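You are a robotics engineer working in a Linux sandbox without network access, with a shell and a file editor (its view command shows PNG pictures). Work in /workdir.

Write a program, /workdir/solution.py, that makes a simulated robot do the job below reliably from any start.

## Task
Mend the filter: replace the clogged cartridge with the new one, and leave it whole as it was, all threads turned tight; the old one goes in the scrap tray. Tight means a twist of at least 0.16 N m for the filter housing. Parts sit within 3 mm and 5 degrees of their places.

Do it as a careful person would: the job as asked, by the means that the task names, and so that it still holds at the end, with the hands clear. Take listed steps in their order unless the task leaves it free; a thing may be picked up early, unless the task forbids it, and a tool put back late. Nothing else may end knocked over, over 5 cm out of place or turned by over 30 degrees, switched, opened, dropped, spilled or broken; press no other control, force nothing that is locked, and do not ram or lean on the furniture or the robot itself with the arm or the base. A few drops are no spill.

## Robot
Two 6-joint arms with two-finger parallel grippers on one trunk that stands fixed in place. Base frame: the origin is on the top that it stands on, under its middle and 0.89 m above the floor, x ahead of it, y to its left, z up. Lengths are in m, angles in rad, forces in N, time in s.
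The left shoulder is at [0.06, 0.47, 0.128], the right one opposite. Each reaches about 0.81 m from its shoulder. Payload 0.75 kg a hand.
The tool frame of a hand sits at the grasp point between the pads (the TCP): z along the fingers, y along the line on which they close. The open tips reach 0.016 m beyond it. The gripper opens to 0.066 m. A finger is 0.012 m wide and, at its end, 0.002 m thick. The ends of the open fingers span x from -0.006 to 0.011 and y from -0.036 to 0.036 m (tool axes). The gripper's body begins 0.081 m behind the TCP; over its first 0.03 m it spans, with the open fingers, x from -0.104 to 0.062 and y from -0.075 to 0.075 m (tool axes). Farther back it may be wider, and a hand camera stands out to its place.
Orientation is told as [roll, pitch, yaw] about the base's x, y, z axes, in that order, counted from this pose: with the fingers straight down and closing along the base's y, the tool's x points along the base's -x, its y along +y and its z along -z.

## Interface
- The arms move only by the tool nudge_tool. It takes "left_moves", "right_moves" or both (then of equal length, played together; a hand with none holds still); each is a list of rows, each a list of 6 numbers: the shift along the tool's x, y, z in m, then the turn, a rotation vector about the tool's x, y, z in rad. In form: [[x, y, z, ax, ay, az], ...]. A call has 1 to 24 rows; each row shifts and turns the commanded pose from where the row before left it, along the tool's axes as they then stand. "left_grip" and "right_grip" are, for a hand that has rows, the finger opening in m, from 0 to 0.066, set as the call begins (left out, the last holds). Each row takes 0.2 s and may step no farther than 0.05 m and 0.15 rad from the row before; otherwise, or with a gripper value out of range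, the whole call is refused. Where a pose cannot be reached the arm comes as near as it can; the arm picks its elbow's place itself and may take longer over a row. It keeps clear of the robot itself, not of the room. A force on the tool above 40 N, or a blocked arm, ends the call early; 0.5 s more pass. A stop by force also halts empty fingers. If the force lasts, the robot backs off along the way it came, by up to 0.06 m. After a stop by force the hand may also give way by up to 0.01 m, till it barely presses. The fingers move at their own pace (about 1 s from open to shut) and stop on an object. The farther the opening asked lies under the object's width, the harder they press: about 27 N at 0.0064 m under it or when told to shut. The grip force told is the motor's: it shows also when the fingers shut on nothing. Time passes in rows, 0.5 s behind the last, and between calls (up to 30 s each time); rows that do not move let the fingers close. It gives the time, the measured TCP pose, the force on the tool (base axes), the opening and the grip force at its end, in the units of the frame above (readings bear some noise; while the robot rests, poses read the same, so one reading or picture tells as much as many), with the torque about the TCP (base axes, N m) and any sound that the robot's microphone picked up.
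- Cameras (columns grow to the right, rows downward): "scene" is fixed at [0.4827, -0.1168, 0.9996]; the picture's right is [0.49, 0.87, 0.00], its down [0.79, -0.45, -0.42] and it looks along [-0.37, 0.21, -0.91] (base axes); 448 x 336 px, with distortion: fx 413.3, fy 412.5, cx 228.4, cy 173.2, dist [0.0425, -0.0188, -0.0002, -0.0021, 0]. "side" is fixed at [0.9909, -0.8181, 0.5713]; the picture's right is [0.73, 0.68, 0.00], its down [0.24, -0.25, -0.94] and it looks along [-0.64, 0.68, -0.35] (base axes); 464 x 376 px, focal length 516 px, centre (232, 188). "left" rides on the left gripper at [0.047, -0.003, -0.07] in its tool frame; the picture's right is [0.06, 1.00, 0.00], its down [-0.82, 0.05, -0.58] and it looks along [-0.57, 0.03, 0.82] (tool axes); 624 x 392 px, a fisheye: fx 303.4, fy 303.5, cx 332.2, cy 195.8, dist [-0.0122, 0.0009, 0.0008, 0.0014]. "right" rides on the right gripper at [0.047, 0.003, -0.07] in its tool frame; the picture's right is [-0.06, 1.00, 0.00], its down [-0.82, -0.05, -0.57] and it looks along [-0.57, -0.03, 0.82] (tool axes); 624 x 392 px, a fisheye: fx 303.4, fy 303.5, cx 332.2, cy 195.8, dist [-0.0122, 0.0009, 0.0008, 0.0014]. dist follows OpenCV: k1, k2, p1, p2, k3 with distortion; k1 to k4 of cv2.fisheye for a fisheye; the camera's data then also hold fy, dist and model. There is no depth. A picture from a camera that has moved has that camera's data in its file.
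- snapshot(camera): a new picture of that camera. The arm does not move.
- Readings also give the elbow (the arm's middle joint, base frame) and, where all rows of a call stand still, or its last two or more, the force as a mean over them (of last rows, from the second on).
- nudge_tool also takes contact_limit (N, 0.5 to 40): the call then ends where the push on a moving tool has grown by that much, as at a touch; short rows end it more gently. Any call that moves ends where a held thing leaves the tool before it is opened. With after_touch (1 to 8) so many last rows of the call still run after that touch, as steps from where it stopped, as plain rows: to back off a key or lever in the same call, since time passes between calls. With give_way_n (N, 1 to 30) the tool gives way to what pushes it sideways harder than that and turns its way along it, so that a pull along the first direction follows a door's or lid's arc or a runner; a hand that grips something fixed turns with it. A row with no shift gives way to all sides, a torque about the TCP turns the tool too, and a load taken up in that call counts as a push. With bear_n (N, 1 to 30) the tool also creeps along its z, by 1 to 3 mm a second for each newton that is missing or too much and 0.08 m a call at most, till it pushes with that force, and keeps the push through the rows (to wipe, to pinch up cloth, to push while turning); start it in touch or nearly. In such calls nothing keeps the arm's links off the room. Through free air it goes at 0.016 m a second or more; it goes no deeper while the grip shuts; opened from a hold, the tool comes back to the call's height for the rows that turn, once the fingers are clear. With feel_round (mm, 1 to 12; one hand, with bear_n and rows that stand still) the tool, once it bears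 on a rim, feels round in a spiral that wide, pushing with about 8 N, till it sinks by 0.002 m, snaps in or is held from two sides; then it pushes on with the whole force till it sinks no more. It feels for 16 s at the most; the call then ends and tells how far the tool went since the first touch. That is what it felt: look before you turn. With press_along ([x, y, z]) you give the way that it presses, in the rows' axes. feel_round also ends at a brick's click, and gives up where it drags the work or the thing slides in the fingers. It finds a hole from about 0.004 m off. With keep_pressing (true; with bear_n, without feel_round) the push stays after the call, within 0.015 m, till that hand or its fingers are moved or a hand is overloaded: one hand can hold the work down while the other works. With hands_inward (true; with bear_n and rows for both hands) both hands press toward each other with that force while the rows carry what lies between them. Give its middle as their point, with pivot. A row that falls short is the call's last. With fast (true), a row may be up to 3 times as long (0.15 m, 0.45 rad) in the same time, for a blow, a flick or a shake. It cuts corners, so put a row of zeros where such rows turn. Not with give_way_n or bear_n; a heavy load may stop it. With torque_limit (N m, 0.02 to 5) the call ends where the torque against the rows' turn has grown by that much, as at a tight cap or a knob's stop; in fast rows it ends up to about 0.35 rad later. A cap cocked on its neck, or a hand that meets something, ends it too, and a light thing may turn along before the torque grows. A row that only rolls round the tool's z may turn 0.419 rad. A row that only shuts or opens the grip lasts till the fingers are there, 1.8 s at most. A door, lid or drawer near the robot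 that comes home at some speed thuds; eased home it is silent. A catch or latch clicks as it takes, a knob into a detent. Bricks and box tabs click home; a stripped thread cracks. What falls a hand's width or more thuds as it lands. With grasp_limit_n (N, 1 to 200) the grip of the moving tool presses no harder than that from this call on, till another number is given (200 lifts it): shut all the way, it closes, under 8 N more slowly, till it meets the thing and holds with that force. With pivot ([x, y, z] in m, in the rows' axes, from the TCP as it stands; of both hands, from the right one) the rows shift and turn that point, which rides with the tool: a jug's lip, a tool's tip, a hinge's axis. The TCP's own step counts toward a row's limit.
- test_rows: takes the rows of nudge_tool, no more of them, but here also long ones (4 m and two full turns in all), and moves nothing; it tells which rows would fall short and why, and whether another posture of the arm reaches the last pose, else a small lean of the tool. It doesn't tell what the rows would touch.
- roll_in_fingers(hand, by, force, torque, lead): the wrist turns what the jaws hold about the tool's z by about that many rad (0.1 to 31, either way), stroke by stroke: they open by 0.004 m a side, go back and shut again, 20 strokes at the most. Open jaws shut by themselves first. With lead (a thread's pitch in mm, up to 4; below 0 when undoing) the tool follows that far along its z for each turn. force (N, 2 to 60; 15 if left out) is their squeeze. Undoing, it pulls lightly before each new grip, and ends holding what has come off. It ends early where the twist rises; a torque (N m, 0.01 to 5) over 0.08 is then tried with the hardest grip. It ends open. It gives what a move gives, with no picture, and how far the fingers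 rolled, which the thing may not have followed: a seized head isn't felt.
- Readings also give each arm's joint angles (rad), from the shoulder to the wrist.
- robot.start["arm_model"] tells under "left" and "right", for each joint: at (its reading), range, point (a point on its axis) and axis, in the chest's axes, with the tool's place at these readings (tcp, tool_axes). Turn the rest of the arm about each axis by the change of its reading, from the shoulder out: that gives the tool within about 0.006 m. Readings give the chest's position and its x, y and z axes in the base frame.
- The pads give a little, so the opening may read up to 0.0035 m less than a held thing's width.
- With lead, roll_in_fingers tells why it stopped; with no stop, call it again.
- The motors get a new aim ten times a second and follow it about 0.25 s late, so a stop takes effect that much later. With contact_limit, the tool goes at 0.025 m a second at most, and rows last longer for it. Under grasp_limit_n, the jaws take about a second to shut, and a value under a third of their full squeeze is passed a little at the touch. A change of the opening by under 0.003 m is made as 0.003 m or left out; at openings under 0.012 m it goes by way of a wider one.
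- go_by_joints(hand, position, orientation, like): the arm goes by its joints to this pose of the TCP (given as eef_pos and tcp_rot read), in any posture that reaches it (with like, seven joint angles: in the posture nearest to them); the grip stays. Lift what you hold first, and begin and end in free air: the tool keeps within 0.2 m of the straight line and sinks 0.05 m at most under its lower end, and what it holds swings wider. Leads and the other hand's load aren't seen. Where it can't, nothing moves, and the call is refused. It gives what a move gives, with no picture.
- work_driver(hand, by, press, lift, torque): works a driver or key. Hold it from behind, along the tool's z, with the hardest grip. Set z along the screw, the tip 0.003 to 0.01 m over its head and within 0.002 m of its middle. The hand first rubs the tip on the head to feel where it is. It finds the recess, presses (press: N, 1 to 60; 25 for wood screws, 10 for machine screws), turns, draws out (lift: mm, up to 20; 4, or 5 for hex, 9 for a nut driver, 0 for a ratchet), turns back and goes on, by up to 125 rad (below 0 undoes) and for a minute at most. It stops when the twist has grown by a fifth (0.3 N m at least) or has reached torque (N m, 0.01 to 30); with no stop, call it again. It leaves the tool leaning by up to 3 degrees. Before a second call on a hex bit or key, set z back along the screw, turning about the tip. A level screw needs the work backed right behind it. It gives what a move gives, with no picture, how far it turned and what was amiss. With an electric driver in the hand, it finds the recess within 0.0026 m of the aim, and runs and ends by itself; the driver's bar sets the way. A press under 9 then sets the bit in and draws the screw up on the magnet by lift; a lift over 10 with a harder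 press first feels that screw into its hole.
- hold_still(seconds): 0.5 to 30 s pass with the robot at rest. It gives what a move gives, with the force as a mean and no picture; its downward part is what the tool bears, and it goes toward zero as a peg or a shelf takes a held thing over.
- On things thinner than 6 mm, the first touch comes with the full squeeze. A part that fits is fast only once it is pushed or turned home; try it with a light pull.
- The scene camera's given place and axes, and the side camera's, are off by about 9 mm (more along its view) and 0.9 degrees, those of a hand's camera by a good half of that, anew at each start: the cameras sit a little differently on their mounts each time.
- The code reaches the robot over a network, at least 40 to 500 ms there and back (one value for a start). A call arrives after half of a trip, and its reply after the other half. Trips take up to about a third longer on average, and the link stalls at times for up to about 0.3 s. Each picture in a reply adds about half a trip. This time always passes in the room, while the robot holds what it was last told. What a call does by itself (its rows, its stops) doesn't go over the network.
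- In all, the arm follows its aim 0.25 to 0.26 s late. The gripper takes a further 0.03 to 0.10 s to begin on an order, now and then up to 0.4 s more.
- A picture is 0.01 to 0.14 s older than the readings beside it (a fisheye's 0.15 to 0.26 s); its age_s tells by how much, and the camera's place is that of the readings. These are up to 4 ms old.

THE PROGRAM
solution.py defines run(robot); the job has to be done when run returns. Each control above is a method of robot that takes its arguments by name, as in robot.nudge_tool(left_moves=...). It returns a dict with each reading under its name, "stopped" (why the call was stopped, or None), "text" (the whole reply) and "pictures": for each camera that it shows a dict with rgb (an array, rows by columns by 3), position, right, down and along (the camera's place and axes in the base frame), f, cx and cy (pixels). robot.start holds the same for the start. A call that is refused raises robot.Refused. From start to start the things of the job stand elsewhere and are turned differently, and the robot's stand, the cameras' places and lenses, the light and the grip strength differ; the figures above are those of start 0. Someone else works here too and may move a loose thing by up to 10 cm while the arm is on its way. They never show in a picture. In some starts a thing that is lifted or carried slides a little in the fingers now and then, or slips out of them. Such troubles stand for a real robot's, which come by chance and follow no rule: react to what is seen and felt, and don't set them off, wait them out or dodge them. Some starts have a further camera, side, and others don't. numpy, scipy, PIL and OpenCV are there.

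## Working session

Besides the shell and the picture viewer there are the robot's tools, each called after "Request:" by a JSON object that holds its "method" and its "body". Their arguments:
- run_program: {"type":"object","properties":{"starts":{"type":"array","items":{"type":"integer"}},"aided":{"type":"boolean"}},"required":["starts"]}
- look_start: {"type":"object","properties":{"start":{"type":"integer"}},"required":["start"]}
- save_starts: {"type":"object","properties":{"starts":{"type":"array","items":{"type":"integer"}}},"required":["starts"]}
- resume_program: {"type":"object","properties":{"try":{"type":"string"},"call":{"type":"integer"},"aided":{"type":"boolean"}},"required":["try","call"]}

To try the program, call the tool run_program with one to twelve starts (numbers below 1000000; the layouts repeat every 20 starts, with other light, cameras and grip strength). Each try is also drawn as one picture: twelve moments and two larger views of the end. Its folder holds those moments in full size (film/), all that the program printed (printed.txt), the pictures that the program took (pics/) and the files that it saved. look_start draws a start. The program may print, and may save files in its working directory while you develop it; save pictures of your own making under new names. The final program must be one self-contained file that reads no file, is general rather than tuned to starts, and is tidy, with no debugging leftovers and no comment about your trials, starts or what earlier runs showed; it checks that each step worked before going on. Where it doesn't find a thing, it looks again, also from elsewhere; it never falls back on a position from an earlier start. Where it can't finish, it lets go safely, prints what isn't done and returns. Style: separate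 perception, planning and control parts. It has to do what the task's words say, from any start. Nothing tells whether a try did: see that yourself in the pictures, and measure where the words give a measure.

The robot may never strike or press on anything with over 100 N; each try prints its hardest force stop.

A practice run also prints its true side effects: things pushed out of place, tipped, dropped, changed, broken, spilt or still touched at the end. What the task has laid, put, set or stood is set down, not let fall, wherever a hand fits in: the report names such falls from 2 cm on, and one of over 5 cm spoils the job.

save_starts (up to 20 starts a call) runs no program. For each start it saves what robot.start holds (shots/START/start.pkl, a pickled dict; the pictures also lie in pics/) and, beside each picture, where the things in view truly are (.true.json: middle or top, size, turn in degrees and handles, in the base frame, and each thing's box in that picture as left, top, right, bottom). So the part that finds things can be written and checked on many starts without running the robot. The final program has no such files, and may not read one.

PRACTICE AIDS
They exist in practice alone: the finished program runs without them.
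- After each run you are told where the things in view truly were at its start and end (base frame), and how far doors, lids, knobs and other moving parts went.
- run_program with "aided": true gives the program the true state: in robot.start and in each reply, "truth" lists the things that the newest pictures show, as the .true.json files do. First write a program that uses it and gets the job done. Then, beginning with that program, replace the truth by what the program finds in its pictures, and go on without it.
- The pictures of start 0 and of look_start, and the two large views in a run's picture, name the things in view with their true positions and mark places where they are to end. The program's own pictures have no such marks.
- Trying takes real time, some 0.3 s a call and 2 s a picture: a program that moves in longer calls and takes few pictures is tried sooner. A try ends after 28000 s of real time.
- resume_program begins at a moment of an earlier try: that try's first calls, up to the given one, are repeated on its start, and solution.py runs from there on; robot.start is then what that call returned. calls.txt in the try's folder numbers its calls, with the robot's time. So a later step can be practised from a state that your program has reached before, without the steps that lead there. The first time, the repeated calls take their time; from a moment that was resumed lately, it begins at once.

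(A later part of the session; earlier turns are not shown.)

```bash
cd /workdir; ls; wc -l src/* dev/*; ls runs | tail -20; cat src/d_job.py
```

```text
__pycache__
build.sh
dev
pics
runs
shots
solution.py
src
start0
v
   73 src/a_head.py
  326 src/b_see.py
  283 src/c_arm.py
  346 src/d_job.py
   24 dev/ana1.py
   69 dev/base.py
   19 dev/cal.py
   14 dev/crop.py
   98 dev/ctl0.py
   21 dev/e1.py
   16 dev/e2.py
   20 dev/e3.py
   22 dev/e4.py
   16 dev/e5.py
   20 dev/e6.py
   27 dev/fits.py
   27 dev/geo.py
   25 dev/lib.py
   11 dev/mv.py
   15 dev/refit.py
   11 dev/show.py
   65 dev/tail.py
   20 dev/top.py
 1568 total
013_start19
013_start2
013_start3
013_start4
013_start5
013_start7
014_start1
014_start16
014_start17
014_start3
015_start0
015_start1
015_start8
016_start0
016_start1
016_start8
017_start0
017_start1
017_start19
017_start8


# ================================================================ planning

PLATE_HEIGHT = 0.025
RIM_HEIGHT = 0.037
TRAY_FLOOR = 0.004
THREAD_RISE = 0.009
SPOUT_HEIGHT = 0.196
TRAVEL_HEIGHT = 0.25
STROKE = 2.1
TIGHT = 0.3


class Part:
    """What is known of a standing part: its pose, whether it surely stands upright with its top at that
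    height, and an arm's last sighting of it there."""

    def __init__(self, shape, top):
        self.shape = shape
        self.move_to(top)

    def move_to(self, top, sure=True):
        self.top, self.axis, self.sure, self.sightings = np.array(top), UP, sure, {}


class Job:
    def __init__(self, robot):
        self.robot = robot
        self.arms = [Arm(robot, side) for side in ("left", "right")]

    # ---- finding things

    def observe(self, arm, part, reach, view=None):
        """Look for a part near where it was; tell whether it was found."""
        height, earlier = part.top[2] if part.sure else None, part.sightings.get(arm.side)
        guess = arm.place(earlier, height).top if earlier else part.top
        sighting = arm.sight(view or arm.look(), part.shape, guess, reach, 0.002 if part.sure else 0.01)
        if sighting:
            if part.sure:
                arm.learn_from(sighting, part.shape, height, earlier)
            pose = arm.place(sighting, height)
            part.top, part.axis, part.sightings = pose.top, UP if part.sure else pose.axis, {arm.side: sighting}
        return bool(sighting)

    def travel(self, arm, pos, rot):
        """Go to a pose over the tops of all things."""
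        start, axes = arm.pose()
        if level_distance(start, pos) > 0.03 and start[2] < TRAVEL_HEIGHT - 0.02:
            arm.go(at_height(start, TRAVEL_HEIGHT), axes)
        arm.go(pos, rot)

    def rest(self, arm):
        self.travel(arm, np.array([0.3, -0.42 * arm.inward, 0.33]), tool_axes(0))

    def seat_camera(self, arm, place):
        """Show the hand's camera its fingertips against the counter, from more sides if need be."""
        for back, yaw in ((0.04, 1.9), (0.04, 1.3), (0.12, 2.1), (0.12, 1.5), (0.04, 0.7), (0.12, 0.9)):
            if arm.seating >= 0.8:
                return
            over = place - back * heading(arm.linkage.bearing(place))
            self.travel(arm, at_height(over, TRAVEL_HEIGHT), tool_axes(yaw * arm.inward))
            arm.look()

    def spot(self, arm, part, yaw):
        """Find a part from above; where it isn't where it was, look all round that place."""
        around = part.top
        for ahead, aside in ((-0.035, 0), (-0.11, 0), (0.04, 0), (-0.05, 0.08), (-0.05, -0.08)):
            over = around + ahead * heading(yaw) + aside * heading(yaw + np.pi / 2)
            self.travel(arm, at_height(over, TRAVEL_HEIGHT), tool_axes(yaw))
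            view = arm.look()
            if self.observe(arm, part, 0.04, view) or self.observe(arm, part, 0.14, view):
                return
        raise Trouble(f"the {part.shape.name} can't be found")

    # ---- handling things

    def centre(self, arm, part, rot):
        """Bring the open fingers round the top of a part."""
        if np.linalg.norm(arm.pose()[0] - part.top) > 0.0025 or np.linalg.norm(arm.pose()[1] - rot) > 0.02:
            arm.settle(part.top, rot, 0.0025, 0.02)
        arm.trim(lambda: arm.pose()[0], part.top, 0.001)

    def straddle(self, arm, part, yaw, lean):
        """Go down on a part, looking on the way; tell whether it is between the fingers."""
        arm.go(part.top - 0.04 * tool_axes(yaw, 0.4)[:, 2], tool_axes(yaw, lean))
        if not self.observe(arm, part, 0.025):
            return False
        for _ in range(3):
            self.centre(arm, part, tool_axes(yaw, lean))
            if not self.observe(arm, part, 0.015):
                return False
            if level_distance(arm.pose()[0], part.top) < 0.0015 and abs(arm.pose()[0][2] - part.top[2]) < 0.003:
                break
        return True

    def reach_for(self, arm, part, yaw, lean):
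        for _ in range(3):
            if level_distance(arm.pose()[0], part.top) > 0.03:
                self.spot(arm, part, yaw)
            if self.straddle(arm, part, yaw, lean):
                return
            arm.go(at_height(arm.pose()[0], TRAVEL_HEIGHT), arm.pose()[1])
            self.spot(arm, part, yaw)
        raise Trouble(f"the {part.shape.name} is lost from view as the hand comes near")

    def take(self, arm, part):
        """Shut the fingers on the part between them."""
        held = Pose(part.top, part.axis).into(*arm.pose())
        arm.grip(0)
        if not 0.034 < arm.gap < 0.045:
            raise Slipped(f"the fingers have missed the {part.shape.name}")
        arm.shape, arm.held = part.shape, Pose(held.top * [1, 0, 1], unit(held.axis * [1, 0, 1]))

    def check_load(self, arm):
        """See how the held part sits in the fingers, and return the view past it."""
        view = arm.look()
        found = search(view, arm.shape, arm.load(), 0.008, 0.03, 0.004)
        if found.support > GOOD_FIT:
            arm.held = found.into(*arm.pose())
        hide_part(view, arm.shape, arm.load())
        return view

    def carry(self, arm, place, within=0.02, pace=0.035):
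        """Hold the part upright with its lower end at a place."""
        arm.settle(*arm.carrying(place + arm.shape.length * UP, arm.linkage.bearing(place)), within, pace)

    def release(self, arm):
        arm.grip(OPEN)
        pos, rot = arm.pose()
        arm.go(pos + 0.04 * UP, rot, 0.02)

    def set_down(self, arm, part, place):
        """Stand the held part on a place, and draw the hand back."""
        self.carry(arm, at_height(place, arm.foot()[2]))
        self.carry(arm, place + 0.04 * UP)
        self.check_load(arm)
        self.carry(arm, place + 0.012 * UP, 0.004, 0.015)
        top = at_height(arm.foot(), place[2] + part.shape.length)
        arm.go(*arm.carrying(top - 0.005 * UP, arm.linkage.bearing(top)), 0.005, free=False)
        if arm.foot()[2] > place[2] + 0.008:
            raise Trouble(f"the {part.shape.name} doesn't come to stand")
        part.move_to(at_height(arm.foot(), top[2]))
        self.release(arm)
        if not self.observe(arm, part, 0.02):
            raise Trouble(f"the {part.shape.name} isn't standing where it was put")

    def transfer(self, arm, part, yaw, lean, deliver):
        """Take a part and deliver it; where it slips out of the fingers, find it and take it again."""
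        for _ in range(5):
            self.reach_for(arm, part, yaw(), lean)
            try:
                self.take(arm, part)
                return deliver()
            except Slipped:
                part.move_to(at_height(arm.pose()[0], part.top[2]), sure=False)
                self.release(arm)
        raise Trouble(f"the {part.shape.name} keeps slipping out of the fingers")

    def needed_lean(self, arm, pos):
        bearing = arm.linkage.bearing(pos)
        joints = arm.linkage.within_reach(pos, tool_axes(bearing), arm.joints)
        return np.arcsin(arm.linkage.tool(joints)[1][:, 2] @ heading(bearing))

    # ---- the steps

    def survey(self):
        for arm in self.arms:
            self.rest(arm)
        self.scene = View(self.robot.snapshot(camera="scene")["pictures"]["scene"])
        self.scrap_tray = find_tray([self.scene], *SCRAP_TRAY)
        spares = find_tray([self.scene], *SPARES_TRAY)
        if self.scrap_tray is None or spares is None:
            raise Trouble("the trays can't be found")
        self.main, self.helper = self.arms if self.scrap_tray[1] > spares[1] else self.arms[::-1]
        knob = Pose(np.array([0.2, 0.0, PLATE_HEIGHT + HOUSING.length]), UP)
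        self.housing = Part(HOUSING, likely_tops(self.scene, HOUSING, knob, 0.18, 1)[0])
        self.new = Part(NEW, at_height(spares, TRAY_FLOOR + NEW.length))

    def stroke_yaws(self):
        middle = self.main.inward * STROKE / 2
        return middle - STROKE / 2, middle + STROKE / 2

    def stroke(self, yaw, angle, **options):
        """Grip the knob at a yaw, turn it, go back with open fingers and look; tell whether it came to a stop."""
        arm, housing = self.main, self.housing
        self.centre(arm, housing, tool_axes(yaw))
        self.take(arm, housing)
        before = arm.pose()[1]
        stopped = arm.roll(angle, **options)
        turned = turn_vector(before.T @ arm.pose()[1])[2]
        arm.grip(0.06)
        arm.roll(-turned, 0.4)
        housing.move_to(housing.top, sure=False)
        if not self.observe(arm, housing, 0.015):
            self.release(arm)
            self.reach_for(arm, housing, yaw, 0)
        return stopped

    def rise(self):
        """How far the housing's top lies over where it was when tight."""
        return self.housing.top[2] - self.main.place(self.tight).top[2]

    def unscrew(self):
        arm, housing, yaw = self.main, self.housing, self.stroke_yaws()[0]
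        self.seat_camera(arm, housing.top)
        self.spot(arm, housing, arm.linkage.bearing(housing.top))
        self.reach_for(arm, housing, yaw, 0)
        self.tight, risen = housing.sightings[arm.side], 0
        for _ in range(20):
            self.stroke(yaw, -STROKE)
            risen += self.rise() > THREAD_RISE - 0.0015
            if risen > 2:
                housing.move_to(at_height(housing.top, PLATE_HEIGHT + HOUSING.length + THREAD_RISE))
                return self.release(arm)
        raise Trouble("the housing doesn't come loose")

    def parking_place(self):
        arm = self.main
        room = room_on_counter([self.scene])
        away = level_distance(COUNTER, self.housing.top)
        span = level_distance(COUNTER, arm.linkage.shoulder)
        usable = ((away > 0.125) & (level_distance(COUNTER, np.zeros(3)) > 0.15) & (span > 0.17) & (span < 0.48)
                  & (COUNTER[..., 0] > 0.05) & (COUNTER[..., 0] < 0.34))
        score = np.where(usable, np.minimum(room, 0.07) - 0.03 * away, -1)
        best = np.unravel_index(np.argmax(score), score.shape)
        if score[best] < 0.03:
            raise Trouble("there is no room to stand the housing")
        return COUNTER[best]

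    def housing_lean(self):
        return max(0.2, self.needed_lean(self.main, self.neck.top + (OLD.length + HOUSING.length + 0.01) * UP))

    def park_housing(self):
        arm, housing, place = self.main, self.housing, self.parking_place()
        self.neck = Part(NECK, at_height(housing.top, RIM_HEIGHT))

        def deliver():
            for height in (0.07, 0.11, PLATE_HEIGHT + OLD.length + 0.02):
                self.carry(arm, at_height(housing.top, height), pace=0.02)
            self.set_down(arm, housing, place)
        self.transfer(arm, housing, lambda: arm.linkage.bearing(housing.top), self.housing_lean(), deliver)

    def scrap_old(self):
        arm, old = self.main, Part(OLD, at_height(self.neck.top, PLATE_HEIGHT + OLD.length))

        def deliver():
            self.neck.move_to(at_height(old.top, RIM_HEIGHT))
            self.carry(arm, at_height(old.top, RIM_HEIGHT + 0.02), pace=0.01)
            self.carry(arm, at_height(old.top, HOUSING.length + 0.02))
            self.set_down(arm, old, at_height(self.scrap_tray, TRAY_FLOOR))
        lean = max(0.1, self.needed_lean(arm, old.top + 0.04 * UP))
        self.transfer(arm, old, lambda: arm.linkage.bearing(old.top), lean, deliver)
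        self.rest(arm)

    def insert_new(self):
        arm, neck = self.helper, self.neck
        arm.go(arm.pose()[0] + (SPOUT_HEIGHT + 0.02) * UP, arm.pose()[1])
        self.carry(arm, at_height(neck.top, SPOUT_HEIGHT + 0.025))
        self.carry(arm, neck.top + 0.07 * UP)
        if not self.observe(arm, neck, 0.04, self.check_load(arm)):
            raise Trouble("the neck can't be found")
        for _ in range(4):
            self.carry(arm, neck.top + 0.012 * UP, 0.004, 0.02)
            for _ in range(3):
                self.observe(arm, neck, 0.015, self.check_load(arm))
                if level_distance(arm.landing(arm.foot(), RIM_HEIGHT - 0.002), neck.top) < 0.0006:
                    break
                arm.trim(lambda: arm.landing(arm.foot(), RIM_HEIGHT - 0.002), neck.top, 0.0004)
            arm.dip(arm.foot(), RIM_HEIGHT - 0.008)
            top = at_height(neck.top, PLATE_HEIGHT + NEW.length)
            arm.go(*arm.carrying(top - 0.006 * UP, arm.linkage.bearing(top)), 0.004, free=False)
            if arm.foot()[2] < RIM_HEIGHT - 0.006:
                self.new.move_to(top)
                return self.release(arm)
        raise Trouble("the new cartridge doesn't go into the neck")

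    def fit_new(self):
        arm, new = self.helper, self.new
        self.seat_camera(arm, new.top)
        lean = max(0.1, self.needed_lean(arm, self.neck.top + (NEW.length + 0.02) * UP))
        self.transfer(arm, new, lambda: 0.0, lean, self.insert_new)
        self.observe(arm, new, 0.02)
        self.rest(arm)

    def refit_housing(self):
        arm, housing, neck = self.main, self.housing, self.neck
        yaw = arm.linkage.bearing(self.new.top)
        self.spot(arm, self.new, yaw)
        arm.go(self.new.top + 0.04 * UP - 0.03 * heading(yaw), tool_axes(yaw, self.housing_lean()))
        view = arm.look()
        self.observe(arm, self.new, 0.02, view)
        neck.move_to(at_height(self.new.top, RIM_HEIGHT))
        hide_part(view, NEW, Pose(self.new.top, UP), NEW.length - 0.012)
        self.observe(arm, neck, 0.004, view)

        def deliver():
            high = PLATE_HEIGHT + NEW.length + 0.02
            self.carry(arm, at_height(housing.top, high), pace=0.02)
            self.check_load(arm)
            if arm.side in neck.sightings:
                neck.top = arm.place(neck.sightings[arm.side], RIM_HEIGHT).top
            for height in (high, high - 0.012, 0.11, 0.075, RIM_HEIGHT + 0.012):
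                self.carry(arm, at_height(neck.top, height), 0.004, 0.02)
                arm.trim(arm.foot, neck.top, 0.002)
            self.check_load(arm)
            arm.trim(lambda: arm.landing(arm.foot(), RIM_HEIGHT), neck.top, 0.0005)
            arm.dip(arm.foot(), RIM_HEIGHT - 0.01)
            housing.move_to(at_height(neck.top, arm.load().top[2]), sure=False)
            self.release(arm)
        self.transfer(arm, housing, lambda: arm.linkage.bearing(housing.top), self.housing_lean(), deliver)

    def screw_on(self):
        arm, housing, yaw = self.main, self.housing, self.stroke_yaws()[1]
        self.reach_for(arm, housing, yaw, 0)
        if self.rise() > THREAD_RISE + 0.002:
            raise Trouble("the housing doesn't seat on the neck")
        for _ in range(16):
            stopped = self.stroke(yaw, STROKE, pace=0.15, torque_limit=TIGHT)
            if stopped and self.rise() < 0.002:
                self.release(arm)
                return self.rest(arm)
        raise Trouble("the housing doesn't come tight")

    def let_go(self):
        for arm in self.arms:
            arm.grip(OPEN)


def run(robot):
    job = Job(robot)
    steps = [(job.survey, "find the filter and the trays"),
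             (job.unscrew, "unscrew the housing"),
             (job.park_housing, "take the housing off"),
             (job.scrap_old, "put the clogged cartridge in the scrap tray"),
             (job.fit_new, "fit the new cartridge"),
             (job.refit_housing, "put the housing back"),
             (job.screw_on, "turn the housing tight")]
    for done, (step, _) in enumerate(steps):
        try:
            step()
        except (Trouble, robot.Refused) as trouble:
            job.let_go()
            print(f"Stopped: {trouble}. Not done: {'; '.join(name for _, name in steps[done:])}.")
            return
    print("The filter has its new cartridge and is tight; the old one is in the scrap tray.")
```

```bash
cd /workdir; cat src/a_head.py src/c_arm.py
```

```text
"""Replace the clogged cartridge of a counter-top water filter.

The file has four parts: geometry, perception (from pictures to places), control (from places to
robot calls) and planning (the steps of the job). Lengths are in metres, angles in radians.
"""
from dataclasses import dataclass, replace

import cv2
import numpy as np
from scipy.optimize import least_squares
from scipy.spatial.transform import Rotation

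# ================================================================ geometry

UP = np.array([0.0, 0.0, 1.0])
FINGERS_DOWN = np.diag([-1.0, 1.0, -1.0])


def unit(vector):
    return np.asarray(vector, float) / np.linalg.norm(vector, axis=-1, keepdims=True)


def turn(vector):
    return cv2.Rodrigues(np.array(vector, float))[0]


def turn_vector(matrix):
    return Rotation.from_matrix(matrix).as_rotvec()


def heading(yaw):
    return np.array([np.cos(yaw), np.sin(yaw), 0.0])


def at_height(point, z):
    return np.array([point[0], point[1], z])


def level_distance(a, b):
    return np.linalg.norm(np.asarray(a)[..., :2] - np.asarray(b)[..., :2], axis=-1)


def tool_axes(yaw, lean=0.0):
    """Fingers down with the camera behind them as seen along yaw; a lean points them ahead."""
    return turn(yaw * UP) @ turn([0, -lean, 0]) @ FINGERS_DOWN


def grid(centre, reach, step):
    """A level square of points round centre, as an array of rows by columns by 3."""
    ticks = np.arange(-round(reach / step), round(reach / step) + 1) * step
    x, y = np.meshgrid(ticks, ticks, indexing="ij")
    return np.stack([x, y, 0 * x], -1) + centre


@dataclass(frozen=True)
class Pose:
    """Where a round part is: the middle of its top and its axis. From a picture also the turn of its
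    flutes and the share of its edges that were found."""
    top: np.ndarray
    axis: np.ndarray
    spin: float = 0.0
    support: float = 0.0

    def below(self, depth):
        return self.top - depth * self.axis

    def out_of(self, pos, rot):
        """This pose, given in the frame (pos, rot), told in the outer frame."""
        return replace(self, top=pos + rot @ self.top, axis=rot @ self.axis)

    def into(self, pos, rot):
        return replace(self, top=(self.top - pos) @ rot, axis=self.axis @ rot)



# ================================================================= control

JOINTS = [0, 1, 3, 4, 5, 6]  # the readings hold a seventh joint that this arm doesn't have
SHOULDER, WRIST = 1, [3, 4]
PLAY = np.array([0.005, 0.009, 0.007, 0.0015, 0.0025, 0.004])  # how far friction lets a joint trail its aim
OFFSET_DOUBT = np.array([0.01, 0.012, 0.015, 0.035, 0.045, 0.03])  # how far a joint may lie from its reading
WRIST_LIMIT = 2.13
STILL = [0.0] * 6
OPEN = 0.066
GOOD_FIT = 0.45


class Trouble(Exception):
    """A step can't be finished."""


class Slipped(Trouble):
    """The held part has left the fingers."""


@dataclass(frozen=True)
class Sighting:
    """A part's pose in tool axes, and the joints' readings at which it was seen."""
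    joints: np.ndarray
    pose: Pose


class Linkage:
    """Where an arm's joints put its tool, and back."""

    def __init__(self, model, chest):
        self.zero = np.array(model["at"])[JOINTS]
        self.axes = unit(np.array(model["axis"])[JOINTS])
        self.points = np.array(model["point"])[JOINTS] + chest
        self.tcp = np.array(model["tcp"]) + chest
        self.rot = turn(turn_vector(np.transpose(model["tool_axes"])))
        self.shoulder, elbow, wrist = self.points[[1, 2, 4]]
        self.stretch = 0.975 * (np.linalg.norm(elbow - self.shoulder) + np.linalg.norm(wrist - elbow))
        self.hand = np.linalg.norm(self.tcp - wrist)

    def chain(self, joints):
        """The tool's place and axes, and how each joint shifts and turns it."""
        rot, shift, axes, points = np.eye(3), np.zeros(3), [], []
        for axis, point, angle in zip(self.axes, self.points, joints - self.zero):
            axes.append(rot @ axis)
            points.append(rot @ point + shift)
            step = turn(axes[-1] * angle)
            rot, shift = step @ rot, step @ (shift - points[-1]) + points[-1]
        tcp = rot @ self.tcp + shift
        return tcp, rot @ self.rot, np.vstack([np.cross(axes, tcp - points).T, np.transpose(axes)])

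    def tool(self, joints):
        return self.chain(joints)[:2]

    def solve(self, pos, rot, joints):
        for _ in range(30):
            at, axes, slopes = self.chain(joints)
            step = np.linalg.lstsq(slopes, np.r_[pos - at, turn_vector(rot @ axes.T)], rcond=1e-3)[0]
            joints = joints + step / max(1, np.abs(step).max() / 0.3)
            if np.abs(step).max() < 0.002:
                break
        return joints

    def bearing(self, point):
        """The yaw that points from the shoulder to a place."""
        return np.arctan2(point[1] - self.shoulder[1], point[0] - self.shoulder[0])

    def within_reach(self, pos, rot, joints):
        """The joints for a pose, with the fingers leaned outward as far as the arm needs to get there."""
        outward = turn(0.005 * np.cross(heading(self.bearing(pos)), UP))
        for _ in range(240):
            if np.linalg.norm(pos - self.hand * rot[:, 2] - self.shoulder) < self.stretch:
                joints = self.solve(pos, rot, joints)
                if joints[4] < WRIST_LIMIT:
                    return joints
            rot = outward @ rot
        raise Trouble("a place is out of reach")


class Arm:
    """One arm with its hand and camera. It learns from what the camera sees how far the joints lie from
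    their readings, so all places given to it or told by it are true places in the base frame."""

    def __init__(self, robot, side):
        self.robot, self.side = robot, side
        self.linkage = Linkage(robot.start["arm_model"][side], np.array(robot.start["chest position"]))
        self.inward = -np.sign(self.linkage.shoulder[1])
        self.offsets, self.doubt = np.zeros(6), np.diag(OFFSET_DOUBT ** 2)
        self.joints = self.linkage.zero
        self.read(robot.start)
        self.aim, self.lags = self.joints, np.array([-PLAY, PLAY])
        view, (pos, rot) = View(robot.start["pictures"][side]), self.pose()
        self.given_mount = self.mount = (view.origin - pos) @ rot, view.axes @ rot
        self.seating = 0.5
        self.shape = self.held = None

    # ---- readings

    def read(self, reply):
        rot = Rotation.from_euler("xyz", reply[self.side + "_tcp_rot"]).as_matrix() @ FINGERS_DOWN
        joints = np.array(reply[self.side + "_joint angles"])[JOINTS]
        joints = self.linkage.solve(np.array(reply[self.side + "_eef_pos"]), rot, joints)
        self.doubt = self.doubt + np.diag(OFFSET_DOUBT ** 2) * 0.1 * np.abs(joints - self.joints)[:5].max()
        self.joints, self.gap = joints, reply[self.side + "_finger_gap"]
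        self.torque = np.array(reply[self.side + "_ft_torque"]) @ rot[:, 2]

    def pose(self):
        return self.linkage.tool(self.joints + self.offsets)

    def load(self):
        """Where the held part is."""
        return self.held.out_of(*self.pose())

    def foot(self):
        """Where the held part's lower end is."""
        return self.load().below(self.shape.length)

    def doubts(self):
        """How far the tool's lean and its height may be off."""
        slopes = self.linkage.chain(self.joints)[2]
        spread = np.sqrt(np.diag(slopes @ self.doubt @ slopes.T))
        return spread[3:5].max(), spread[2]

    # ---- moving

    def send(self, rows, grip=None, **options):
        """Play rows; tell why they were stopped, or None."""
        if grip is not None:
            options[self.side + "_grip"] = float(grip)
        for first in range(0, len(rows), 24):
            self.reply = self.robot.nudge_tool(**{self.side + "_moves": rows[first:first + 24]}, **options)
            self.read(self.reply)
            stopped = self.reply["stopped"] or ("out of reach" if "out of reach" in self.reply["text"] else None)
            if stopped:
                self.aim = self.joints
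            if self.held and (self.gap < 0.03 or "left the tool" in str(stopped)):
                raise Slipped(f"the {self.shape.name} has slipped out of the fingers")
            if stopped:
                return stopped
        return None

    def follow(self, path, free=True, **options):
        """Take the joints' readings along a path, each joint led by the lag that it has in the way it goes.
        In free air the lags are learnt, and a stop is a trouble; else tell why it was stopped, or None."""
        start, lag, ways, rows = self.joints, self.aim - self.joints, np.zeros(6, int), []
        at, along = self.linkage.tool(self.aim)
        for before, joints in zip([start] + path, path):
            ways = np.where(np.abs(joints - before) > 0.0008 / len(path), np.int32(np.sign(joints - before)), ways)
            self.aim = joints + np.choose(ways + 1, [self.lags[0], lag, self.lags[1]])
            to, turned = self.linkage.tool(self.aim)
            row = np.r_[(to - at) @ along, turn_vector(along.T @ turned)]
            parts = int(max(np.linalg.norm(row[:3]) / 0.048, np.linalg.norm(row[3:]) / 0.145)) + 1
            rows += [(row / parts).tolist()] * parts
            at, along = to, turned
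        stopped = self.send(rows + [STILL] * 2, **options)
        if free and stopped:
            raise Trouble(f"the {self.side} arm was stopped: {stopped}")
        if free:
            self.learn_lags(ways, np.abs(self.joints - start)[:5].max())
        return stopped

    def learn_lags(self, ways, travel):
        for joint in np.flatnonzero(ways):
            way, lags = int(ways[joint] > 0), self.lags[:, joint]
            miss = self.aim[joint] - self.joints[joint] - lags[way]
            lags[way] += 0.8 * miss
            width = (lags[way] - lags[1 - way] - miss * min(0.8, travel / 0.3)) * ways[joint]
            lags[1 - way] = lags[way] - ways[joint] * np.clip(width, PLAY[joint], 3 * PLAY[joint])

    def go(self, pos, rot, pace=0.035, **options):
        """Move the tool straight to a pose."""
        start, axes = self.pose()
        way, twist, path = pos - start, turn_vector(rot @ axes.T), [self.joints + self.offsets]
        count = int(np.ceil(1.5 * max(np.linalg.norm(way) / pace, np.linalg.norm(twist) / 0.09))) + 2
        for share in np.arange(1, count + 1) / count:
            share = share ** 2 * (3 - 2 * share)
            path.append(self.linkage.within_reach(start + share * way, turn(share * twist) @ axes, path[-1]))
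        return self.follow([joints - self.offsets for joints in path[1:]], **options)

    def settle(self, pos, rot, within, pace=0.035):
        """Move the tool to a pose through free air, and again while it falls short."""
        for _ in range(3):
            self.go(pos, rot, pace)
            if np.linalg.norm(self.pose()[0] - pos) < within:
                return

    def swing(self, joints, angles, **options):
        """Turn some joints a little, while friction holds the others."""
        step = np.zeros(6)
        step[joints] = angles
        count = int(np.abs(step).max() / 0.01) + 2
        return self.follow([self.joints + step * (i + 1) / count for i in range(count)], **options)

    def slopes(self, point):
        """How each joint shifts a point that rides with the tool."""
        pos, _, slopes = self.linkage.chain(self.joints + self.offsets)
        return slopes[:3] + np.cross(slopes[3:].T, point - pos).T

    def landing(self, point, height):
        """Where a point that rides with the tool comes to a height if only the shoulder turns."""
        arc = self.slopes(point)[:, SHOULDER]
        return point + arc * (height - point[2]) / arc[2]

    def trim(self, point, target, within):
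        """Bring a point that rides with the tool over a target, with the wrist, which has the least play."""
        for _ in range(4):
            miss = (target - point())[:2]
            if np.linalg.norm(miss) < within:
                return
            self.swing(WRIST, np.clip(np.linalg.solve(self.slopes(point())[:2, WRIST], miss), -0.03, 0.03))

    def dip(self, point, height):
        """Lower a point that rides with the tool to a height or onto what is there, with the shoulder alone."""
        self.swing(SHOULDER, (height - point[2]) / self.slopes(point)[2, SHOULDER], free=False)

    def roll(self, angle, pace=0.3, **options):
        """Turn the tool about its own z (above 0 tightens); tell why it was stopped, or None."""
        count = int(np.ceil(abs(angle) / pace))
        self.aim = self.aim + np.eye(6)[5] * angle * np.sign(self.linkage.axes[5] @ self.linkage.rot[:, 2])
        return self.send([[0.0, 0.0, 0.0, 0.0, 0.0, angle / count]] * count + [STILL] * 2, **options)

    def grip(self, opening):
        self.shape = self.held = None
        self.send([STILL], opening)

    def carrying(self, top, yaw):
        """The tool's pose that holds its part upright with the top at a place."""
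        rot = tool_axes(yaw)
        tilt = np.cross(rot @ self.held.axis, UP)
        rot = turn(unit(tilt + 1e-9) * np.arcsin(np.linalg.norm(tilt))) @ rot
        return top - rot @ self.held.top, rot

    # ---- looking

    def look(self):
        """A new picture of the hand's camera, with the fingers left out."""
        picture = self.robot.snapshot(camera=self.side)["pictures"][self.side]
        view, (origin, axes) = View(picture), self.given_mount
        rot = turn(turn_vector(view.axes.T @ axes))
        self.joints = self.linkage.solve(view.origin - rot @ origin, rot, self.joints)
        if self.seating < 0.8 and self.gap > 0.055:
            *mount, seating = seat_camera(View(picture, origin, axes), self.gap)
            if seating > self.seating:
                self.mount, self.seating = mount, seating
        pos, rot = self.pose()
        view = View(picture, pos + rot @ self.mount[0], self.mount[1] @ rot.T)
        hide_fingers(view, pos + finger_outlines(self.gap) @ rot.T)
        return view

    def sight(self, view, shape, top, reach, height_doubt=0.002):
        """Find a standing part within reach of where its top is expected in the newest view, or None."""
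        lean_doubt, own_height_doubt = self.doubts()
        found = search(view, shape, Pose(top, UP), reach, lean_doubt + 0.01, own_height_doubt + height_doubt)
        return Sighting(self.joints, found.into(*self.pose())) if found.support > GOOD_FIT else None

    def place(self, sighting, height=None, offsets=None):
        """Where a sighted part is; if its height is known, where the line of sight meets that."""
        pos, rot = self.linkage.tool(sighting.joints + (self.offsets if offsets is None else offsets))
        pose, eye = sighting.pose.out_of(pos, rot), pos + rot @ self.mount[0]
        if height is None:
            return pose
        return replace(pose, top=eye + (pose.top - eye) * (height - eye[2]) / (pose.top[2] - eye[2]))

    def learn(self, misfit, noise):
        """Change the joints' offsets so that misfit(offsets) shrinks, unless it is too great to believe."""
        miss = misfit(self.offsets)
        slopes = np.transpose([(misfit(self.offsets + 1e-4 * e) - miss) / 1e-4 for e in np.eye(6)])
        weight = np.linalg.inv(slopes @ self.doubt @ slopes.T + noise ** 2 * np.eye(len(miss)))
        if miss @ weight @ miss < 16:
            gain = self.doubt @ slopes.T @ weight
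            self.offsets, self.doubt = self.offsets - gain @ miss, self.doubt - gain @ slopes @ self.doubt

    def learn_from(self, sighting, shape, height, earlier=None):
        """Learn from a part that stands upright, at a known height, and has not moved since an earlier sighting."""
        distance = np.linalg.norm(sighting.pose.top - self.mount[0])
        if shape.body and sighting.pose.support > 0.65:
            self.learn(lambda offsets: self.place(sighting, None, offsets).axis[:2], 0.005 + 0.06 * distance)
        self.learn(lambda offsets: self.place(sighting, None, offsets).top[2:] - height, 0.2 * distance ** 2)
        if earlier:
            self.learn(lambda offsets: (self.place(sighting, height, offsets).top
                                        - self.place(earlier, height, offsets).top)[:2], 0.001)
```

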